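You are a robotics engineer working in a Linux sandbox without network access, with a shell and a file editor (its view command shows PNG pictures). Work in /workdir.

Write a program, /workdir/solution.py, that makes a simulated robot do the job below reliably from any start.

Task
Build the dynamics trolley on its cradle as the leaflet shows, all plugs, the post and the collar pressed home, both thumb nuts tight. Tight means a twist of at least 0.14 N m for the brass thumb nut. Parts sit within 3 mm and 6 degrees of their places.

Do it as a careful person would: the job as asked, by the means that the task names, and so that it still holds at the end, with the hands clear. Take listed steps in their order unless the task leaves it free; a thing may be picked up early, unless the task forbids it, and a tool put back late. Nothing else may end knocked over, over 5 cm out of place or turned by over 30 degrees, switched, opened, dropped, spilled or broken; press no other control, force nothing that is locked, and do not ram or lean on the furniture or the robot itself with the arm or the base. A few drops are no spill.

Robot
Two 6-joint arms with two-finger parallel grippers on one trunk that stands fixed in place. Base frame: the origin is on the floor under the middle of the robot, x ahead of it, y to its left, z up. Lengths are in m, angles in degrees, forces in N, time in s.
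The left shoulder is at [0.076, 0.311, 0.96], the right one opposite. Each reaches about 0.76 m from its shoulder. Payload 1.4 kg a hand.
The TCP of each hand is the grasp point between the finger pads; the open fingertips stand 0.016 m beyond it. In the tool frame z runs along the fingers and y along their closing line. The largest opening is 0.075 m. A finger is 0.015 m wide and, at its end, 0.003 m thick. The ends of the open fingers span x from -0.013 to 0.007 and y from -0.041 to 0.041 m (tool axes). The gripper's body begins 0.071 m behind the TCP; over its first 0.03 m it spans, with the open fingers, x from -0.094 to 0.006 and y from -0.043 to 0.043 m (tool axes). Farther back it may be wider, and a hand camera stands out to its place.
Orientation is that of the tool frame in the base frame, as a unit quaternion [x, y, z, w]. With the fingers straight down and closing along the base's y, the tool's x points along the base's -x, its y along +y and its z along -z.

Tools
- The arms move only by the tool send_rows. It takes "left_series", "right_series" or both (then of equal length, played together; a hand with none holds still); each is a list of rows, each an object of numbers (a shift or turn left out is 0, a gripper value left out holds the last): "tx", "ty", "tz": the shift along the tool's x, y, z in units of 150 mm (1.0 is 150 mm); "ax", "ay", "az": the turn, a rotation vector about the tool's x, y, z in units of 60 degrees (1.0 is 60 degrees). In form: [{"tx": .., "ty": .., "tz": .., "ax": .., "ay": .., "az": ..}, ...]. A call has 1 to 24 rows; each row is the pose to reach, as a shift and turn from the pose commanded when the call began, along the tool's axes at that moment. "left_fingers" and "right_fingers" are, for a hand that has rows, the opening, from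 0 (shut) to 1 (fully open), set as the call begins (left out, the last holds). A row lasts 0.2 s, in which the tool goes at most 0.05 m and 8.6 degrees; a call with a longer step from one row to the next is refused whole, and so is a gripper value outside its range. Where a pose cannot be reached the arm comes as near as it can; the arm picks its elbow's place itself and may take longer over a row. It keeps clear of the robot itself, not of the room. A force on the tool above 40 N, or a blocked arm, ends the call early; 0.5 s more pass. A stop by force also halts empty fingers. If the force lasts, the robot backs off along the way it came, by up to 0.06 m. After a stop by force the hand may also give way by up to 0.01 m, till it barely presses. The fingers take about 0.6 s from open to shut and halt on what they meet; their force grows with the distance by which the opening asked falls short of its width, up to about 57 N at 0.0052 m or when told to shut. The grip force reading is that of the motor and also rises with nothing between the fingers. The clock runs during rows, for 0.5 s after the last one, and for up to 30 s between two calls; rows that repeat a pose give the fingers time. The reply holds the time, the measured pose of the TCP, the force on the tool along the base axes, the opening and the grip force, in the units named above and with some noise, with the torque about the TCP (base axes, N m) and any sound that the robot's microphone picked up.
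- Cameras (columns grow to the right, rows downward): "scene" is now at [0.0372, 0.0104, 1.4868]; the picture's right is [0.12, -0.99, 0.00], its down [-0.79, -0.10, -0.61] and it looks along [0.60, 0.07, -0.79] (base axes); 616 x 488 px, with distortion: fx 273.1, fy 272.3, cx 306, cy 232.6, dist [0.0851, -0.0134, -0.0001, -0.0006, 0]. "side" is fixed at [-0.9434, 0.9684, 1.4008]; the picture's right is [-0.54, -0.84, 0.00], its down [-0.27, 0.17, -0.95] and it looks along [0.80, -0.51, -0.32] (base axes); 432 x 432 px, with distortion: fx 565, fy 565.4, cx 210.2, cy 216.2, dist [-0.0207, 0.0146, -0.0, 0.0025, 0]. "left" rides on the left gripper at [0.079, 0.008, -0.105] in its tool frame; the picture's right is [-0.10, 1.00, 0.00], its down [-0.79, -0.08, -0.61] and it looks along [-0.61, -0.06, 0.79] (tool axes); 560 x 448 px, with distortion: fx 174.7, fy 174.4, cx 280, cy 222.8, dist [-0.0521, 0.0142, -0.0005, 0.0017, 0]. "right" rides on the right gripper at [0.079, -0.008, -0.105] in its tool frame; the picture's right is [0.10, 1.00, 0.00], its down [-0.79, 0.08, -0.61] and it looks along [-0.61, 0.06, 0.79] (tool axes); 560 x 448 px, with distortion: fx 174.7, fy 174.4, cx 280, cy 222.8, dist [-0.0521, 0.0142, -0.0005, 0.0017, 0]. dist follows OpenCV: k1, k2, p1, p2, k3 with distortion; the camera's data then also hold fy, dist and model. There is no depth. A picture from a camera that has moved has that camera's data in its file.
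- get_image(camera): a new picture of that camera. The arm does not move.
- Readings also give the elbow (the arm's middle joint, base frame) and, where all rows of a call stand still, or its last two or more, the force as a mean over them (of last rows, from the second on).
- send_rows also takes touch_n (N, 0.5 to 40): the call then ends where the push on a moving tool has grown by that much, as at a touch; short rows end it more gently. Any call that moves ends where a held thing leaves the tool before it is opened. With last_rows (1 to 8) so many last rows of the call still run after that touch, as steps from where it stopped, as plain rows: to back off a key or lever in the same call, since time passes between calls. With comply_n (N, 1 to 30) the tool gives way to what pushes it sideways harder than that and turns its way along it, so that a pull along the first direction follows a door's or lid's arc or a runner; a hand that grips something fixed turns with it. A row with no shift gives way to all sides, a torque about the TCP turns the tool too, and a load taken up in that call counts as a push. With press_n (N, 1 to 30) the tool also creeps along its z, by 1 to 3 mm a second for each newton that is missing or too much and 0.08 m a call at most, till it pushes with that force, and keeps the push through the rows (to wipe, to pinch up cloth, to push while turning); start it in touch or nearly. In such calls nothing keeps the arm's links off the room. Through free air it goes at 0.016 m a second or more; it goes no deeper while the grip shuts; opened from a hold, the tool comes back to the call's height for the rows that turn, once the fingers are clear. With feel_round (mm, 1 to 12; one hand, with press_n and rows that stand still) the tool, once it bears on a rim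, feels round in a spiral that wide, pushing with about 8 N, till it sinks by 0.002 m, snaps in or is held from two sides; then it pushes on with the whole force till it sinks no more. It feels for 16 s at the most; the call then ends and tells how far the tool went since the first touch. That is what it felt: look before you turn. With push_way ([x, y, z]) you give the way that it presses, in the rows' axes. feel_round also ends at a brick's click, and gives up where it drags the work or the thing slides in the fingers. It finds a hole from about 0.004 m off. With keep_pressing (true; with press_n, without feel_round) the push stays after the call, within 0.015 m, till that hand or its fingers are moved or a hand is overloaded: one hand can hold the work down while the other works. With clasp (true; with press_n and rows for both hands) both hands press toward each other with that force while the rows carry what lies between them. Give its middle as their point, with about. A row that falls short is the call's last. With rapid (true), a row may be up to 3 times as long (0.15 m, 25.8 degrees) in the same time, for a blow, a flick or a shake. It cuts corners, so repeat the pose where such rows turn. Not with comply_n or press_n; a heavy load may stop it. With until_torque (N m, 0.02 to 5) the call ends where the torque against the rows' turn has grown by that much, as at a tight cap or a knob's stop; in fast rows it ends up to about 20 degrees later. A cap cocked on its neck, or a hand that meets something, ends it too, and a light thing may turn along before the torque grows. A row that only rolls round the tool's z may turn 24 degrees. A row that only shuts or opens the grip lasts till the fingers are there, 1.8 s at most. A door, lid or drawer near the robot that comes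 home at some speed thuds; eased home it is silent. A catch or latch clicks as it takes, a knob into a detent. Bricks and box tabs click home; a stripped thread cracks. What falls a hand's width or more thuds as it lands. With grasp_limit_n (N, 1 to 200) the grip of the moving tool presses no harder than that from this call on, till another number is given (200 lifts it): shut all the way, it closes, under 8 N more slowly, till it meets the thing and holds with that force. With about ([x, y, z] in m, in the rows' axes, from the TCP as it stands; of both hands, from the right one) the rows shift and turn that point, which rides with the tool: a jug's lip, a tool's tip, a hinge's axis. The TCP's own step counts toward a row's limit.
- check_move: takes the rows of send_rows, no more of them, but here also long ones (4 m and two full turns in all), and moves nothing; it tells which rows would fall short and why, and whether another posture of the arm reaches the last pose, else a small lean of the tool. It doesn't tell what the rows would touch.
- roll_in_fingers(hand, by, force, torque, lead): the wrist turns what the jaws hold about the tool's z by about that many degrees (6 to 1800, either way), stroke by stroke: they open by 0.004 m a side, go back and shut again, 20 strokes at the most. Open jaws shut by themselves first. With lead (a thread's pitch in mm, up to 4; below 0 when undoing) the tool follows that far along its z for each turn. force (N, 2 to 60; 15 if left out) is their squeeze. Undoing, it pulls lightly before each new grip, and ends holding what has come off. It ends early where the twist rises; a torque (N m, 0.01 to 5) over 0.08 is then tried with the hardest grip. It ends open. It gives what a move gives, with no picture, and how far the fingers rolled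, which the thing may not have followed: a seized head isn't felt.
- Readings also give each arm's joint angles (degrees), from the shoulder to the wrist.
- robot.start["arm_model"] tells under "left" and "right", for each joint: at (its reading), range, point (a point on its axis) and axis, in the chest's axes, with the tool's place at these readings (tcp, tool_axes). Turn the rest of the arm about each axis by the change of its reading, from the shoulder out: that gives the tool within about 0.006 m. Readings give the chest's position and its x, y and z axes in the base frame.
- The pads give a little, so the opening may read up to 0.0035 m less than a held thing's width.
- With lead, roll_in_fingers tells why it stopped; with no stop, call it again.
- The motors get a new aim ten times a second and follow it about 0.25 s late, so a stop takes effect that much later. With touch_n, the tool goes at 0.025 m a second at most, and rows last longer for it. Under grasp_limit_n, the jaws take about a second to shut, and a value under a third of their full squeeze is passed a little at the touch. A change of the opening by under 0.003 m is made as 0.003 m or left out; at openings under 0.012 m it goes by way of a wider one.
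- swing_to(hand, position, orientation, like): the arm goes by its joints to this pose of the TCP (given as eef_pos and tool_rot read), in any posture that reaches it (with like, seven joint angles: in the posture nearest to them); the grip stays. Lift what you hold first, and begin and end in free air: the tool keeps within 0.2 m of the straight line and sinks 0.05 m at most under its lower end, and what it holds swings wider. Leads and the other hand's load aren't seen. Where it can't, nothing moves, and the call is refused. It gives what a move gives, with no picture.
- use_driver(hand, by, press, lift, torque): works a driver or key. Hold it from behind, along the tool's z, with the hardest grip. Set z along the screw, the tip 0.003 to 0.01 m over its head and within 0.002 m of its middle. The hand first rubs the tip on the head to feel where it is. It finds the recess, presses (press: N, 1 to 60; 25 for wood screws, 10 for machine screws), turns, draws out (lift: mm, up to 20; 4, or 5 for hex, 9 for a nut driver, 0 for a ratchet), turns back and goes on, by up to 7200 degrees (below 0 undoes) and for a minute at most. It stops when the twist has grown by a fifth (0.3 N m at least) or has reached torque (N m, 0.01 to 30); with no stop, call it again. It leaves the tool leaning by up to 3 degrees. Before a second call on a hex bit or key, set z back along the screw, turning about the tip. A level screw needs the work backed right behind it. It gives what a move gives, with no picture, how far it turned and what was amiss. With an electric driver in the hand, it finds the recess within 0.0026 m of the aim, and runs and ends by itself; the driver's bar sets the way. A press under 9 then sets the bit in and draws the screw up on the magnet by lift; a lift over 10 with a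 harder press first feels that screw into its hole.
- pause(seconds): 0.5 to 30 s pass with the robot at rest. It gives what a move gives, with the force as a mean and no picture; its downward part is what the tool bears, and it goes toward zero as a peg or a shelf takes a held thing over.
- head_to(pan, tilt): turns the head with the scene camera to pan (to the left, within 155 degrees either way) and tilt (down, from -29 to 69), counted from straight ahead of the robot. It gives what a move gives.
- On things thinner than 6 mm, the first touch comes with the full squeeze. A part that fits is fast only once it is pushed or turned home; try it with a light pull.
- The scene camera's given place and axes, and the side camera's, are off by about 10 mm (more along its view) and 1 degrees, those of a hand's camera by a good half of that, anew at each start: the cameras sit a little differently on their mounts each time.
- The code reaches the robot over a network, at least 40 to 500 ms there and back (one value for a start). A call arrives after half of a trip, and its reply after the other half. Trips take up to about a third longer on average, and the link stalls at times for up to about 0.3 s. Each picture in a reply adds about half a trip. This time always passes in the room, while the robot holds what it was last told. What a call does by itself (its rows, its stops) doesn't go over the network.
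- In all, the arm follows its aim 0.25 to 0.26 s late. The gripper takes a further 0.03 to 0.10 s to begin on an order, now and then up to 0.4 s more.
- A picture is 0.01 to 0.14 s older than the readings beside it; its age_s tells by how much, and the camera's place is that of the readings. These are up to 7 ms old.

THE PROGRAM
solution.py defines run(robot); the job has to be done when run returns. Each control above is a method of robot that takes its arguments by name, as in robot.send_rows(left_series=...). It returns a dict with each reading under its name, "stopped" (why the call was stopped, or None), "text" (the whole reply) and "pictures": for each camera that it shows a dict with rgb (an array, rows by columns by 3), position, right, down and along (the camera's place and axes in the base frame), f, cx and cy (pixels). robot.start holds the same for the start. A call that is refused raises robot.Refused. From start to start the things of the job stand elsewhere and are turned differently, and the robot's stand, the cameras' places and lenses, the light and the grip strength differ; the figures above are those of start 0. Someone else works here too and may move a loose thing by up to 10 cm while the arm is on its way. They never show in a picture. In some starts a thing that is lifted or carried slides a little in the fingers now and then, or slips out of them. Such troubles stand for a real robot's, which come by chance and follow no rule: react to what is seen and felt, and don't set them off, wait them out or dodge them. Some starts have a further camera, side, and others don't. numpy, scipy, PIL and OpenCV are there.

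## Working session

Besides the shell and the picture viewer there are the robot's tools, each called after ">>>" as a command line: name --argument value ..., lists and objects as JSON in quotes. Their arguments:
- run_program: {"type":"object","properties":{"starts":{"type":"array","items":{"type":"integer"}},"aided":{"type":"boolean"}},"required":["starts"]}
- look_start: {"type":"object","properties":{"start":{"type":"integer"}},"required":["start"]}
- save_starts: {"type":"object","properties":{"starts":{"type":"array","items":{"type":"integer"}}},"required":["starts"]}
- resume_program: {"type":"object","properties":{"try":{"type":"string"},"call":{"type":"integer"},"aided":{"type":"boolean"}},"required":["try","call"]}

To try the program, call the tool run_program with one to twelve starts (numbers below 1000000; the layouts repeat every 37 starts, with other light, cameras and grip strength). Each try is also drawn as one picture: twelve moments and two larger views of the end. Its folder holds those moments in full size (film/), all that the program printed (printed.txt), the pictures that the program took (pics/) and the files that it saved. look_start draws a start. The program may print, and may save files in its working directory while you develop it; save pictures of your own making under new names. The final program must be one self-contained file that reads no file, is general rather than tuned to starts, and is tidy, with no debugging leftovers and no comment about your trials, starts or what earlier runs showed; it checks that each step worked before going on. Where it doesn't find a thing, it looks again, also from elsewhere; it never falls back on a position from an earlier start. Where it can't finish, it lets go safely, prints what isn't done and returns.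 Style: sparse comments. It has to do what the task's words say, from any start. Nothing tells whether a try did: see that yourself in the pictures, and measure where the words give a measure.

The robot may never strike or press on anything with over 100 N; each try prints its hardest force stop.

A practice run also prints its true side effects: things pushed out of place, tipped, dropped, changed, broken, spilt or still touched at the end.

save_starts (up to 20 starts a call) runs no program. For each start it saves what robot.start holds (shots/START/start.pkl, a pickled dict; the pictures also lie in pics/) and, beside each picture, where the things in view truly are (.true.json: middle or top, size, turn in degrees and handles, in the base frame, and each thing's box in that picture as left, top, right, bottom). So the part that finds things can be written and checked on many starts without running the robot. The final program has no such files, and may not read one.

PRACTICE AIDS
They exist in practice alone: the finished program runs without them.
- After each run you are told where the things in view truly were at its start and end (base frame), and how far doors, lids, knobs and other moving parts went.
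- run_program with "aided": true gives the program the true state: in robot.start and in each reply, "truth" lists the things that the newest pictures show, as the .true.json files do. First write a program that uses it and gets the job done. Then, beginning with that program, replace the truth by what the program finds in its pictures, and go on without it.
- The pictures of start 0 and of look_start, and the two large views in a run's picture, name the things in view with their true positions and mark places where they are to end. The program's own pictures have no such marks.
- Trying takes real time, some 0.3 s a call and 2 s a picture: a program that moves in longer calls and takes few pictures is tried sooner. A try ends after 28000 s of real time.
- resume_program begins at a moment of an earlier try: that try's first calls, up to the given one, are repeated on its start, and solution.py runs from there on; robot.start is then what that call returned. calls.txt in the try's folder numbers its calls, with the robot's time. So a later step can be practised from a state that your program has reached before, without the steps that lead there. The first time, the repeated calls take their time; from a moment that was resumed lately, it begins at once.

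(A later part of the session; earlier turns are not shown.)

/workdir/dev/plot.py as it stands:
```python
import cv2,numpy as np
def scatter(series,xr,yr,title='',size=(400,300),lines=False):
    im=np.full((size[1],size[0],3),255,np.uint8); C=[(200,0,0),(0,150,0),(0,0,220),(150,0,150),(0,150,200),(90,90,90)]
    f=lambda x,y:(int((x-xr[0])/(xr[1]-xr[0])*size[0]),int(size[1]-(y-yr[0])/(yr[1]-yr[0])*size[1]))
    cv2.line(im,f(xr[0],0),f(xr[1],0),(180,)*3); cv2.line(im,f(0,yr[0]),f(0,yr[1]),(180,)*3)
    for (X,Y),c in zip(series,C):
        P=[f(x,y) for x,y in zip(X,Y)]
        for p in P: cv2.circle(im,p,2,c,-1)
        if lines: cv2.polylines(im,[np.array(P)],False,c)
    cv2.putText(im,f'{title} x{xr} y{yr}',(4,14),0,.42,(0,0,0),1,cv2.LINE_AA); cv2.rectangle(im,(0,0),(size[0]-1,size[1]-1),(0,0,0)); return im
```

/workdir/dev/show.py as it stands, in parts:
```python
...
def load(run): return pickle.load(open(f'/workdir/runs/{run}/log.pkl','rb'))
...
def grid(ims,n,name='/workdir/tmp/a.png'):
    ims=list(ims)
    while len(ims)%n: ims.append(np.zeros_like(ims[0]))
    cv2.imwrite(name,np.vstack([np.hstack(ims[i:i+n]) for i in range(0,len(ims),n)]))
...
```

View /workdir/tmp/a.png

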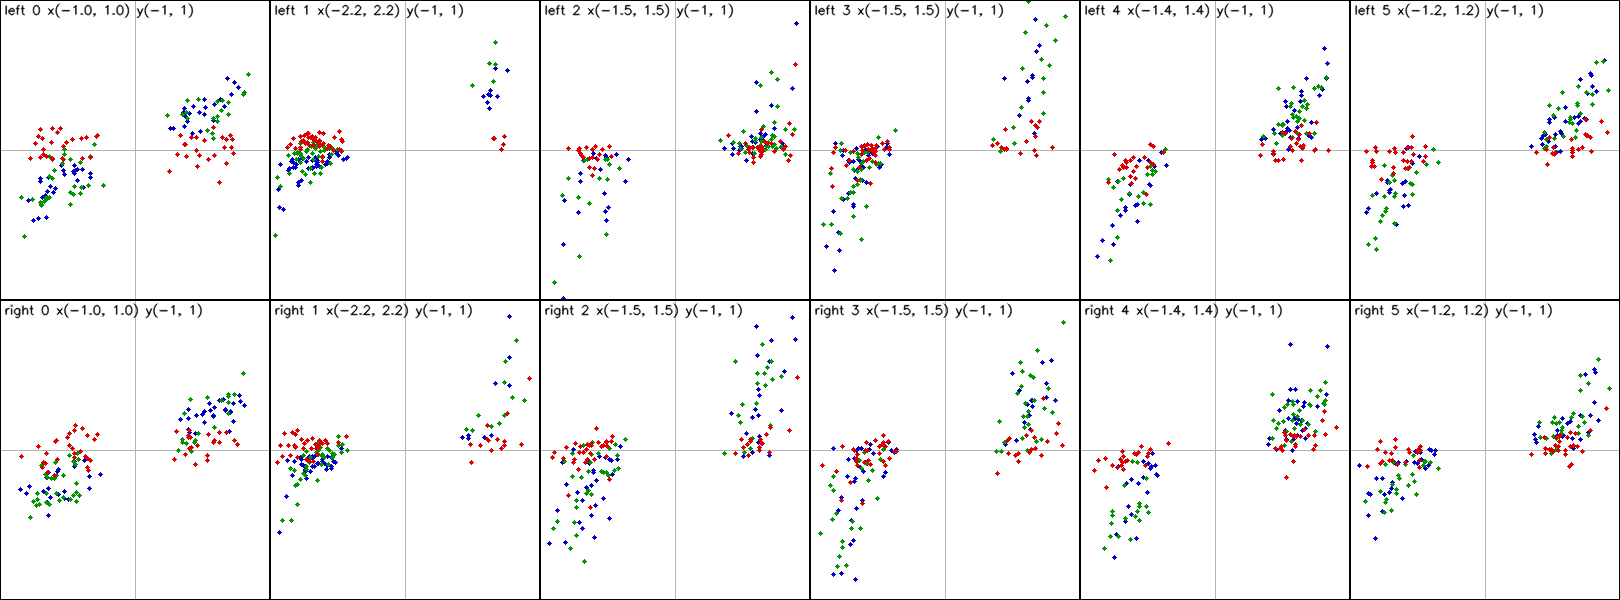

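```bash
cd /workdir; python3 - <<'E'
import sys; sys.path.insert(0,'/workdir/dev')
from plot import *; from show import grid
import pickle
np.set_printoptions(precision=2,suppress=True,linewidth=170)
rec=pickle.load(open('/workdir/runs/012_start2/rec.pkl','rb')); ims=[]
W=np.array([0.3, 1.25, 0.7, 0.7, 0.6, 0.5])
for h in ('left','right'):
  R=[r for r in rec if r[0] in(0,1) and r[1]==h]
  off=np.degrees([r[3][-1]-r[4] for r in R]); mv=np.degrees([r[5]-r[4] for r in R]); q=np.degrees([r[5] for r in R]); prev=np.degrees([r[2]-r[4] for r in R]); mode=np.array([r[0] for r in R])
  lag=off-mv
  for j in range(6):
    m=(np.abs(mv[:,j])>.1); s=np.sign(off[:,j])
    A=np.c_[s,np.ones(len(s)),off[:,j]-s*np.abs(off[:,j]).mean(),prev[:,j],mode*s,np.delete(off,j,1)][m]; y=lag[m,j]; c=np.linalg.lstsq(A,y,rcond=None)[0]
    print(h,j,m.sum(),c[:5],c[5:],'res %.2f'%(y-A@c).std())
    qq=q[:,j]-q[:,j].mean()
    ims.append(scatter([(qq[m&(s>0)],lag[m&(s>0),j]),(qq[m&(s<0)],lag[m&(s<0),j]),(qq[~m],lag[~m,j])],(-2,2),(-2.2,2.2) if j==1 else (-1.5,1.5),f'{h} {j}',(270,400)))
grid(ims,6)
E
```

```text
left 0 91 [ 0.29 -0.01  0.55  0.2   0.  ] [-0.01 -0.    0.02  0.02 -0.01] res 0.07
left 1 40 [ 1.24 -0.18  0.66  0.02 -0.07] [ 0.05 -0.01 -0.02  0.01 -0.03] res 0.08
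left 2 39 [ 0.61  0.03  0.43  0.13 -0.01] [-0.04 -0.03 -0.08 -0.05 -0.12] res 0.14
left 3 61 [ 0.55 -0.11  0.16 -0.07  0.03] [0.04 0.05 0.   0.04 0.05] res 0.16
left 4 83 [ 0.53  0.05  0.38 -0.08  0.03] [ 0.03  0.    0.    0.01 -0.01] res 0.10
left 5 79 [ 0.51  0.01  0.34 -0.02 -0.02] [-0.02  0.   -0.    0.   -0.01] res 0.10
right 0 85 [ 0.32  0.    0.68  0.12 -0.03] [ 0.01 -0.    0.    0.02  0.  ] res 0.07
right 1 45 [ 1.17 -0.16  0.54 -0.04  0.1 ] [-0.06 -0.02 -0.01  0.02 -0.01] res 0.11
right 2 69 [ 0.58 -0.08  0.38 -0.03 -0.01] [-0.09 -0.   -0.05  0.02  0.02] res 0.14
right 3 69 [ 0.6   0.02  0.46 -0.06 -0.01] [-0.01  0.02  0.01  0.   -0.04] res 0.17
right 4 83 [ 0.54  0.07  0.58 -0.07 -0.03] [0.04 0.   0.01 0.02 0.01] res 0.12
right 5 66 [ 0.51 -0.04  0.38 -0.16 -0.02] [ 0.03 -0.02  0.01  0.02  0.02] res 0.16
```

View /workdir/tmp/a.png

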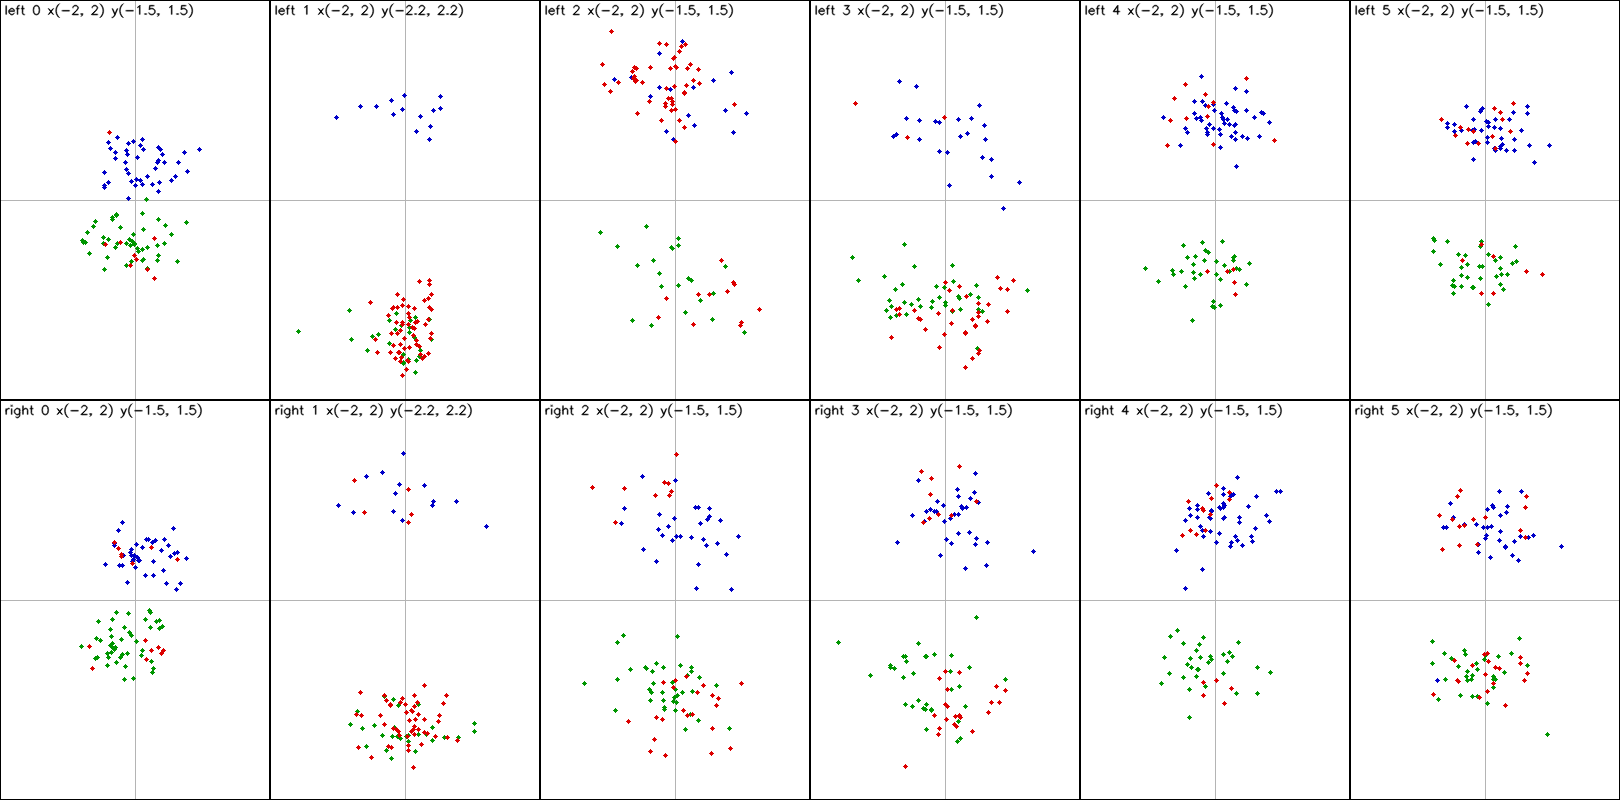

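```bash
cd /workdir; ls -la . src dev tmp runs | head -150
```

```text
.:
total 44
drwxr-xr-x  9 agent agent 4096 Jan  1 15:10 .
drwxr-xr-x 22 root  root  4096 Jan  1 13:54 ..
drwxr-xr-x  3 agent agent 4096 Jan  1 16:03 dev
drwxr-xr-x  2 agent agent 4096 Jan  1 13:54 pics
drwxr-xr-x 12 agent agent 4096 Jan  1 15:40 runs
drwxr-xr-x 39 agent agent 4096 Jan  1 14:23 shots
-rw-r--r--  1 agent agent 1270 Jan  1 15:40 solution.py
drwxr-xr-x  2 agent agent 4096 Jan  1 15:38 src
drwxr-xr-x  3 agent agent 4096 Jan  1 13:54 start0
drwxr-xr-x  3 agent agent 4096 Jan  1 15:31 tmp

dev:
total 52
drwxr-xr-x 3 agent agent 4096 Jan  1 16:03 .
drwxr-xr-x 9 agent agent 4096 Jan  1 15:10 ..
drwxr-xr-x 2 agent agent 4096 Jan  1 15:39 __pycache__
-rw-r--r-- 1 agent agent 3997 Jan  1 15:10 ba.py
-rw-r--r-- 1 agent agent 3346 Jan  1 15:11 ba2.py
-rw-r--r-- 1 agent agent 2060 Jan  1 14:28 ex.py
-rw-r--r-- 1 agent agent  843 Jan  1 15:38 lib.py
-rw-r--r-- 1 agent agent 5050 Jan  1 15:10 models.py
-rw-r--r-- 1 agent agent    8 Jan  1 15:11 models_over.py
-rw-r--r-- 1 agent agent  718 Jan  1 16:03 plot.py
-rw-r--r-- 1 agent agent 1062 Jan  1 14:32 show.py
-rw-r--r-- 1 agent agent  363 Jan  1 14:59 truth.py

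runs:
total 48
drwxr-xr-x 12 agent agent 4096 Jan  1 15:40 .
drwxr-xr-x  9 agent agent 4096 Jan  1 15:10 ..
drwxr-xr-x  3 agent agent 4096 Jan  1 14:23 004_start2
drwxr-xr-x  4 agent agent 4096 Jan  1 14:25 005_start0
drwxr-xr-x  4 agent agent 4096 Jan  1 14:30 006_start7
drwxr-xr-x  4 agent agent 4096 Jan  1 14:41 007_start7
drwxr-xr-x  4 agent agent 4096 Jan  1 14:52 008_start5
drwxr-xr-x  4 agent agent 4096 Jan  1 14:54 009_start5
drwxr-xr-x  4 agent agent 4096 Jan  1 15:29 010_start0
drwxr-xr-x  4 agent agent 4096 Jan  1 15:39 011_start1
drwxr-xr-x  4 agent agent 4096 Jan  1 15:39 011_start2
drwxr-xr-x  4 agent agent 4096 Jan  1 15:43 012_start2

src:
total 68
drwxr-xr-x 2 agent agent  4096 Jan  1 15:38 .
drwxr-xr-x 9 agent agent  4096 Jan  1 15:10 ..
-rw-r--r-- 1 agent agent  8092 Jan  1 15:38 a_geom.py
-rw-r--r-- 1 agent agent  8749 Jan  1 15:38 b_models.py
-rw-r--r-- 1 agent agent  7113 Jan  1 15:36 c_view.py
-rw-r--r-- 1 agent agent  3448 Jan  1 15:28 d_chain.py
-rw-r--r-- 1 agent agent  8106 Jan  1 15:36 e_belief.py
-rw-r--r-- 1 agent agent  4203 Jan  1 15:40 f_hand.py
-rw-r--r-- 1 agent agent 11312 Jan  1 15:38 g_cell.py

tmp:
total 64236
drwxr-xr-x 3 agent agent     4096 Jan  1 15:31 .
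drwxr-xr-x 9 agent agent     4096 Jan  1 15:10 ..
drwxr-xr-x 2 agent agent     4096 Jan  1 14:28 __pycache__
-rw-r--r-- 1 agent agent   123640 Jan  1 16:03 a.png
-rw-r--r-- 1 agent agent  2252870 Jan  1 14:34 b.png
-rw-r--r-- 1 agent agent     3861 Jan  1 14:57 ba.py
-rw-r--r-- 1 agent agent 31643431 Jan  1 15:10 ba0.pkl
-rw-r--r-- 1 agent agent 31647863 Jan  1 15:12 ba1.pkl
-rw-r--r-- 1 agent agent     1278 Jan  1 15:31 fing.py
-rw-r--r-- 1 agent agent     1001 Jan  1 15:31 fing2.py
-rw-r--r-- 1 agent agent     2693 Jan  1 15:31 fing3.py
-rw-r--r-- 1 agent agent     1087 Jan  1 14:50 id.py
-rw-r--r-- 1 agent agent     1159 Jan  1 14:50 id2.py
-rw-r--r-- 1 agent agent     1227 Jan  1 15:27 id3.py
-rw-r--r-- 1 agent agent      860 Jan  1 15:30 id4.py
-rw-r--r-- 1 agent agent     1891 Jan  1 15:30 id5.py
-rw-r--r-- 1 agent agent     2630 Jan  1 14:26 k.py
-rw-r--r-- 1 agent agent      909 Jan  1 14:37 k2.py
-rw-r--r-- 1 agent agent      920 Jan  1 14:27 loc.py
-rw-r--r-- 1 agent agent      542 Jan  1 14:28 loc2.py
-rw-r--r-- 1 agent agent    12935 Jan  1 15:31 mounts.pkl
-rw-r--r-- 1 agent agent      976 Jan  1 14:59 rel.py
-rw-r--r-- 1 agent agent     1136 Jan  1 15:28 t1.py
-rw-r--r-- 1 agent agent      886 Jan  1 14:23 tab.py
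-rw-r--r-- 1 agent agent      629 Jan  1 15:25 vv.py
```

```bash
cd /workdir; cat src/a_geom.py src/b_models.py
```

```text
"""Builds the dynamics trolley. Lengths are in mm, poses are 4 x 4 matrices."""
import functools
import itertools

import cv2
import numpy as np
from scipy.spatial import ConvexHull
from scipy.spatial.transform import Rotation

EX, EY, EZ = np.eye(3)
HANDS = ('left', 'right')


def at(x=0.0, y=0.0, z=0.0):
    T = np.eye(4)
    T[:3, 3] = x, y, z
    return T


def step(d):
    """The pose for a shift d[:3] and a rotation vector d[3:]."""
    T = at(*d[:3])
    T[:3, :3] = cv2.Rodrigues(np.array(d[3:], float))[0]
    return T


def rotvec(R):
    w = np.array([R[2, 1] - R[1, 2], R[0, 2] - R[2, 0], R[1, 0] - R[0, 1]]) / 2
    s, c = np.linalg.norm(w), (R[0, 0] + R[1, 1] + R[2, 2] - 1) / 2
    if s > 1e-6:
        return w * np.arctan2(s, c) / s
    return w if c > 0 else Rotation.from_matrix(R[:3, :3]).as_rotvec()


def unstep(T):
    return np.r_[T[:3, 3], rotvec(T)]


def turn(axis, degrees):
    return step(np.r_[0, 0, 0, np.asarray(axis) * np.radians(degrees)])


def inv(T):
    out = T.copy()
    out[..., :3, :3] = np.swapaxes(T[..., :3, :3], -1, -2)
    out[..., :3, 3:] = -out[..., :3, :3] @ T[..., :3, 3:]
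    return out


def apply(T, points):
    if T.ndim == 2:
        return np.asarray(points) @ T[:3, :3].T + T[:3, 3]
    return points @ np.swapaxes(T[..., :3, :3], -1, -2) + T[..., None, :3, 3]


def blend(A, B, share):
    return A @ step(unstep(inv(A) @ B) * share)


def angle(A, B):
    return np.degrees(np.linalg.norm(rotvec(A[:3, :3].T @ B[:3, :3])))


def norm(v):
    return np.linalg.norm(v, axis=-1)


def unit(v):
    return v / np.maximum(norm(v)[..., None], 1e-12)


def skew(v):
    return np.array([[0, -v[2], v[1]], [v[2], 0, -v[0]], [-v[1], v[0], 0]])


def twist_map(T):
    """Maps a small step in the frame T to a twist about the world's origin."""
    R = T[:3, :3]
    return np.block([[R, skew(T[:3, 3]) @ R], [np.zeros((3, 3)), R]])


class Solid:
    """A convex piece of one colour. Colour None hides what lies behind it."""

    def __init__(self, corners, colour, drawn=True, hard=True):
        self.corners = np.array(corners, float)
        self.colour = colour
        self.drawn = drawn and colour is not None
        self.hard = hard
        self.hull = ConvexHull(self.corners)
        eq = self.hull.equations
        self.planes = eq[np.unique(eq.round(5) + 0.0, axis=0, return_index=True)[1]]

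    def edges(self):
        """Corner pairs with the normals of the two faces that meet there."""
        hull = self.hull
        for a, (simplex, others) in enumerate(zip(hull.simplices, hull.neighbors)):
            for k, b in enumerate(others):
                n, m = hull.equations[a, :3], hull.equations[b, :3]
                if a < b and n @ m < 0.9999:
                    yield simplex[k - 1], simplex[k - 2], n, m


def box(x, y, z, colour, **kw):
    """Each extent is a pair of bounds or a half width."""
    spans = [(-s, s) if np.isscalar(s) else s for s in (x, y, z)]
    return Solid(list(itertools.product(*spans)), colour, **kw)


def rod(axis, centre, span, radius, colour, tip=None, **kw):
    """A cylinder or cone along axis 0, 1 or 2; centre gives the two other coordinates."""
    a = np.linspace(0, 2 * np.pi, 32 if radius > 8 else 20, endpoint=False)
    ring = np.c_[np.cos(a), np.sin(a)]
    ends = zip(span, (radius, radius if tip is None else tip))
    return Solid(np.vstack([np.insert(ring * r + centre, axis, h, 1) for h, r in ends]), colour, **kw)


def hole(x, y, z, radius, colour):
    return rod(2, (x, y), (z - 0.1, z + 0.05), radius, colour, hard=False)


class Shape:
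    def __init__(self, *solids):
        self.solids = solids
        self.corners = np.vstack([s.corners for s in solids])
        self.low = np.array([s.corners.min(0) for s in solids])
        self.high = np.array([s.corners.max(0) for s in solids])
        self.centres = (self.low + self.high) / 2
        self.radii = norm(self.high - self.low) / 2
        self.centre = (self.low.min(0) + self.high.max(0)) / 2
        self.radius = norm(self.corners - self.centre).max()
        self.colours = np.array([s.colour or (-1, -1, -1) for s in solids], float)
        rows, first = [], 0
        for k, s in enumerate(solids):
            for i, j, n, m in s.edges() if s.drawn else ():
                length = norm(s.corners[j] - s.corners[i])
                count = int(length / 0.9) + 1
                t = (np.arange(count) + 0.5) / count
                rows.append(np.c_[t, np.tile(np.r_[first + i, first + j, k, length / count, n, m], (count, 1))])
            first += len(s.corners)
        rows = np.vstack(rows) if rows else np.zeros((0, 11))
        self.share, self.ends, self.owner = rows[:, :1], rows[:, 1:3].astype(int), rows[:, 3].astype(int)
        self.length, self.faces = rows[:, 4], rows[:, 5:].reshape(-1, 2, 3)
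        a, b = self.corners[self.ends.T]
        self.points, self.tangents = a + (b - a) * self.share, unit(b - a)
        self._skins = {}

    def skin(self, spacing):
        """Points on the surface, for clearance checks."""
        if spacing not in self._skins:
            hard = [s for s in self.solids if s.hard]
            points = [s.corners for s in hard]
            for tri in np.vstack([s.corners[s.hull.simplices] for s in hard]):
                n = int(norm(tri - np.roll(tri, 1, 0)).max() / spacing) + 1
                points.append(np.array([(i, j, n - i - j) for i in range(n + 1) for j in range(n + 1 - i)]) / n @ tri)
            points = np.vstack(points)
            self._skins[spacing] = points[np.unique(np.round(points / spacing) + 0.0, axis=0, return_index=True)[1]]
        return self._skins[spacing]

    def distance(self, points, limit):
        """Lower bounds of the points' distances to the shape, at most limit; negative inside."""
        out = np.full(points.shape[:-1], float(limit))
        near = ((points > self.low.min(0) - limit) & (points < self.high.max(0) + limit)).all(-1)
        if near.any():
            points, best = points[near], out[near]
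            for k in np.flatnonzero((self.low - limit < points.max(0)).all(1) & (self.high + limit > points.min(0)).all(1)):
                solid = self.solids[k]
                gap = np.maximum(self.low[k] - points, points - self.high[k])
                close = np.flatnonzero(np.maximum(np.maximum(gap[:, 0], gap[:, 1]), gap[:, 2]) < best)
                if solid.hard and len(close):
                    inner = (solid.planes[:, :3] @ points[close].T + solid.planes[:, 3:]).max(0)
                    inner = np.where(inner > 0, np.maximum(inner, norm(np.maximum(gap[close], 0))), inner)
                    best[close] = np.minimum(best[close], inner)
            out[near] = best
        return out


def cast(origin, rays, bodies):
    """For each ray the first hit among (shape, pose) pairs: body, solid and colour."""
    depth = np.full(len(rays), np.inf)
    body, solid = np.full((2, len(rays)), -1)
    colour = np.full((len(rays), 3), -1.0)
    for b, (shape, T) in enumerate(bodies):
        o = (origin - T[:3, 3]) @ T[:3, :3]
        c = shape.centre - o
        chosen = np.arange(len(rays))
        if c @ c > shape.radius ** 2:
            chosen = np.flatnonzero(rays @ (T[:3, :3] @ c) > np.sqrt(c @ c - shape.radius ** 2))
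            if not len(chosen):
                continue
        d = rays[chosen] @ T[:3, :3]
        c = shape.centres - o
        reach = (c * c).sum(1) - shape.radii ** 2
        near = c @ d.T > np.where(reach > 0, np.sqrt(np.abs(reach)), -np.inf)[:, None]
        for k in np.flatnonzero(near.any(1)):
            planes = shape.solids[k].planes
            rate = planes[:, :3] @ d[near[k]].T
            t = -(planes[:, :3] @ o + planes[:, 3])[:, None] / np.where(rate == 0, 1e-12, rate)
            enter = np.where(rate < 0, t, -np.inf).max(0)
            i = chosen[near[k]]
            hit = (enter > 0) & (enter < np.where(rate < 0, np.inf, t).min(0)) & (enter < depth[i])
            i = i[hit]
            depth[i], body[i], solid[i], colour[i] = enter[hit], b, k, shape.colours[k]
    return body, solid, colour
GREY, WOOD, PLATE, BROWN = (150, 150, 138), (175, 132, 86), (70, 69, 70), (112, 70, 38)
BLUE, WHITE, RED, GREEN = (40, 72, 132), (212, 208, 202), (165, 38, 35), (40, 110, 55)
YELLOW, BRASS, BLACK, IRON = (195, 145, 25), (150, 116, 40), (40, 39, 41), (66, 65, 70)
STEEL, ALLOY, FINGER = (160, 157, 155), (150, 148, 152), (68, 67, 67)
BOTH = (-1, 1)


def pins(*places):
    return [rod(2, p, span, 2, STEEL, tip, drawn=False) for p in places for span, tip in (((-7, 0), 2), ((-7, -10), 0.7))]


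def cradle_shape():
    solids = [box(147.7, 58.5, (0, 15.5), PLATE), box(130, 24.6, (15.5, 35.1), BROWN)]
    for s in BOTH:
        solids.append(box((s * 130.5, s * 138.7), 14.6, (15.5, 39.2), BROWN))
        solids += [box((s * 37.5, s * 52.6), (t * 29.5, t * 36.5), (15.5, 39.2), BROWN) for t in BOTH]
    return Shape(*solids)


def chassis_shape():
    solids = [box(130, 29, (35.1, 38.8), BLUE)]
    for s, end, shade in ((-1, WHITE, (85, 82, 76)), (1, RED, (75, 12, 12))):
        solids += [box((s * 110, s * 130), 29, (38.8, 50.7), end), box(84.6, (s * 24.1, s * 29), (38.8, 50.7), BLUE),
                   rod(2, (s * 52, 0), (38.8, 65), 8, BLUE), rod(2, (s * 52, 0), (65, 82.7), 3, STEEL),
                   box((s * 31, s * 33.3), 17.8, (38.8, 47), BLUE, drawn=False)]
        for t in BOTH:
            x, wall = s * 88 + t * 12.5, (t * 24.1, t * 29)
            solids += [box((x - 7.2, x + 7.2), 8.6, (38.8, 49.2), BLUE), hole(x, 0, 49.2, 2.7, (12, 22, 50)),
                       hole(s * 120, t * 9, 50.7, 2.7, shade), box((s * 91.4, s * 110), wall, (38.8, 50.7), BLUE),
                       box((s * 84.6, s * 91.4), wall, (38.8, 42.8), (185, 182, 176)),
                       box((s * 13, s * 31), (t * 15.6, t * 17.8), (38.8, 47), BLUE, drawn=False)]
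    return Shape(*solids)


@functools.lru_cache(64)
def hand_shape(hand, opening):
    """The gripper in its tool frame, with its camera and wrist."""
    levels = [(16, 5.8, -4.7, -0.25, 2.4), (6, 6.2, -15.6, -0.05, 3.9), (-4, 5, -23.7, 0.2, 6.5),
              (-16, 6.5, -35.4, 1.1, 8.6), (-30, 6, -47, 1.7, 15), (-50, 6.5, -80, 2, 28)]
    side = 7.8 if hand == 'left' else -7.8
    solids = [box((-94, 7), 44, (-102, -57), None), rod(2, (-44, 0), (-205, -102), 33, None),
              box((-12, 74), (side - 5, side + 5), (-120, -109), None),
              box((73, 100), (side - 13, side + 13), (-129, -106), None)]
    for s in BOTH:
        rings = [[(x, s * (opening / 2 + y), z) for x, y in ((front, face), (front, out), (back, face), (back, 0.4 * face + 0.6 * out))]
                 for z, front, back, face, out in levels]
        solids += [Solid(rings[k] + rings[k + 1], FINGER, drawn=k < 4) for k in range(5)]
        solids.append(box((-92, 7), (s * (opening / 2 + 2), s * (opening / 2 + 29)), (-70, -50), None))
    return Shape(*solids)


@functools.lru_cache(None)
def hand_skin(hand, fine):
    """Points on the shut gripper, and the side to which each goes as it opens."""
    shape = hand_shape(hand, 20)
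    frame, fingers = Shape(*shape.solids[:4]), Shape(*shape.solids[4:])
    if fine:
        tips, rest = fingers.skin(2.5), fingers.skin(6)
        points = [frame.skin(11), tips[tips[:, 2] > -6], rest[rest[:, 2] <= -6]]
    else:
        corners = np.unique(fingers.corners, axis=0)
        points = [Shape(shape.solids[0], shape.solids[3]).corners, corners[np.isin(corners[:, 2], (16, 6, -16, -50))]]
    side = np.r_[np.zeros(len(points[0])), np.sign(np.vstack(points[1:])[:, 1])][:, None] * EY
    return np.vstack(points) - 10 * side, side


def hand_points(hand, opening, fine=True):
    points, side = hand_skin(hand, fine)
    return points + side * np.asarray(opening)[..., None, None] / 2


class Kind:
    """A sort of part. holds: (centre, half sizes, axes along which the fingers may close).

    turns: how many turns about z leave it unchanged. travel: from first touch to seated.
    """

    def __init__(self, solids, holds, turns, travel, pressed=False, squeeze=200, flips=False):
        self.shape = Shape(*solids)
        self.holds, self.travel, self.pressed, self.squeeze = holds, travel, pressed, squeeze
        self.round = turns > 2
        self.same = np.array([turn(EZ, 360 * k / turns) @ turn(EX, 180 * f) for f in range(1 + flips) for k in range(turns)])
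        self.grips = None


def disc(radius, height, bore, colour, shade, travel, pressed=False):
    solids = [rod(2, (0, 0), (0, height), radius, colour), hole(0, 0, height, bore, shade)]
    return Kind(solids, [((0, 0, height / 2), (0, radius, height / 2), 'y')], 24, travel, pressed)


def make_kinds():
    plug = pins((0, -9), (0, 9))
    block = [((0, y, 8.8), (8.7, 15.7 - abs(y), 8.8), 'x') for y in (-8, 0, 8)] + [((0, 0, 8.8), (8.7, 15.7, 8.8), 'y')]
    wheels = [rod(2, (0, 0), (-36.5, 36.5), 2.4, (135, 130, 128))]
    for s in BOTH:
        wheels += [rod(2, (0, 0), (s * 36.5, s * 43.8), 23, BLACK), rod(2, (0, 0), (s * 36.4, s * 43.9), 19.8, (190, 183, 172)),
                   rod(2, (0, 0), (s * 31, s * 36.5), 5, (180, 173, 162), drawn=False)]
    deck = [box(105, 27, (0, 6.2), ALLOY), rod(2, (0, 0), (6.2, 13.8), 12.8, BLACK), hole(0, 0, 13.8, 4, (12, 12, 12)),
            box((-100, -80), 20, (6.2, 11), GREEN)]
    for s in BOTH:
        deck += [hole(s * 52, 0, 6.2, 3.3, (60, 55, 52)), hole(-90, s * 9, 11, 2.5, (18, 50, 25))]
    ring = rod(2, (-14, 0), (7.9, 10.1), 8, None)
    return {
        'wheel set': Kind(wheels, [((0, 0, 16.5), (0, 2.4, 8), 'y'), ((0, 0, 40.1), (0, 23, 3.6), 'y'),
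                                   ((15, 0, 40.1), (7, 10, 3.7), 'z')], 24, 8, flips=True),
        'ballast': Kind([box(30, 15, (0, 20), IRON)], [((0, 0, 10), (30, 15, 10), 'xy')], 2, 8),
        'keeper': Kind([box(19.8, 8.6, (0, 14), YELLOW)] + pins((-12.5, 0), (12.5, 0)),
                       [((0, 0, 7), (19.8, 8.6, 7), 'xyz'), ((11, 0, 7), (8.8, 8.6, 7), 'y')], 2, 10, True),
        'tow eye': Kind([box(8.7, 15.7, (0, 17.6), WHITE), ring] + plug, block, 1, 10, True),
        'buffer': Kind([box(8.7, 15.7, (0, 17.6), RED), rod(0, (0, 9), (8.7, 18), 3.8, STEEL),
                        rod(0, (0, 9), (18, 27.3), 7.8, BLACK)] + plug, block, 1, 10, True),
        'deck': Kind(deck, [((0, 0, 3.1), (15, 27, 3.1), 'y'), ((0, 0, 10), (12.8, 0, 3.8), 'x')], 1, 17.7),
        'nut': disc(11, 14, 3.4, BRASS, (45, 30, 10), 11.5),
        'post': Kind([rod(2, (0, 0), (0, 46), 5.6, (128, 124, 122)), rod(2, (0, 0), (-13, 0), 3.8, STEEL)],
                     [((0, 0, 30), (0, 5.6, 15), 'y')], 24, 13, True),
        'brass mass': disc(24, 7, 6.5, BRASS, (110, 85, 55), 46),
        'red mass': disc(24, 11, 6.5, RED, (80, 25, 20), 32),
        'clip': Kind([box(9.6, 13.8, (0, 15.4), GREEN), box(14.8, 7, (12, 31.8), GREEN)] + plug,
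                     [((0, 0, 23), (14.8, 7, 8.8), 'xy'), ((0, 0, 7.5), (9.6, 13.8, 7.5), 'xy')], 2, 10, True),
        'collar': disc(12, 14, 6.4, (52, 51, 54), (20, 18, 17), 21, True),
        'card': Kind([box(45, 1, (0, 25.8), BLACK)] + [box((s * 20.2, s * 45), 1, (25.8, 55), BLACK) for s in BOTH],
                     [((32.6, 0, 42), (12.4, 1, 13), 'y'), ((0, 0, 19), (18, 1, 6.8), 'y')], 2, 16),
    }


ON_ITS_WHEELS = turn(EX, 90)
BOARDS = [
    ([hole(83 + s * 12.5, y, 22, 3.3, (55, 38, 20)) for s in BOTH for y in (-105, -45)],
     [('deck', at(0, 100, 32)), ('ballast', at(-60, 35, 22)), ('wheel set', at(-76, -75, 45) @ ON_ITS_WHEELS),
      ('wheel set', at(2, -75, 45) @ ON_ITS_WHEELS), ('keeper', at(83, -45, 22)), ('keeper', at(83, -105, 22))]),
    ([box(30, (110 + s * 1.5, 110 + s * 9), (22, 34), (160, 120, 78)) for s in BOTH],
     [('card', at(0, 110, 22)), ('clip', at(-85, 45, 22)), ('tow eye', at(-5, 45, 22)), ('buffer', at(65, 45, 22)),
      ('brass mass', at(-80, -25, 32)), ('brass mass', at(0, -25, 32)), ('red mass', at(80, -25, 32)),
      ('nut', at(-85, -100, 22)), ('nut', at(-20, -100, 22)), ('collar', at(35, -100, 22)), ('post', at(85, -100, 22))]),
]
# The leaflet's steps: the part, what carries it, and its place there.
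STEPS = [
    ('wheel set', 'chassis', at(88, 0, 45.2) @ ON_ITS_WHEELS), ('wheel set', 'chassis', at(-88, 0, 45.2) @ ON_ITS_WHEELS),
    ('ballast', 'chassis', at(0, 0, 38.8)), ('keeper', 'chassis', at(88, 0, 49.2)), ('keeper', 'chassis', at(-88, 0, 49.2)),
    ('tow eye', 'chassis', at(-120, 0, 50.7)), ('buffer', 'chassis', at(120, 0, 50.7)), ('deck', 'chassis', at(0, 0, 65)),
    ('nut', 'chassis', at(-52, 0, 71.2)), ('nut', 'chassis', at(52, 0, 71.2)), ('post', 'deck', at(0, 0, 13.8)),
    ('brass mass', 'deck', at(0, 0, 13.8)), ('brass mass', 'deck', at(0, 0, 20.8)), ('red mass', 'deck', at(0, 0, 27.8)),
    ('clip', 'deck', at(-90, 0, 11)), ('collar', 'deck', at(0, 0, 38.8)), ('card', 'clip', at(0, 0, 15.4)),
]
```

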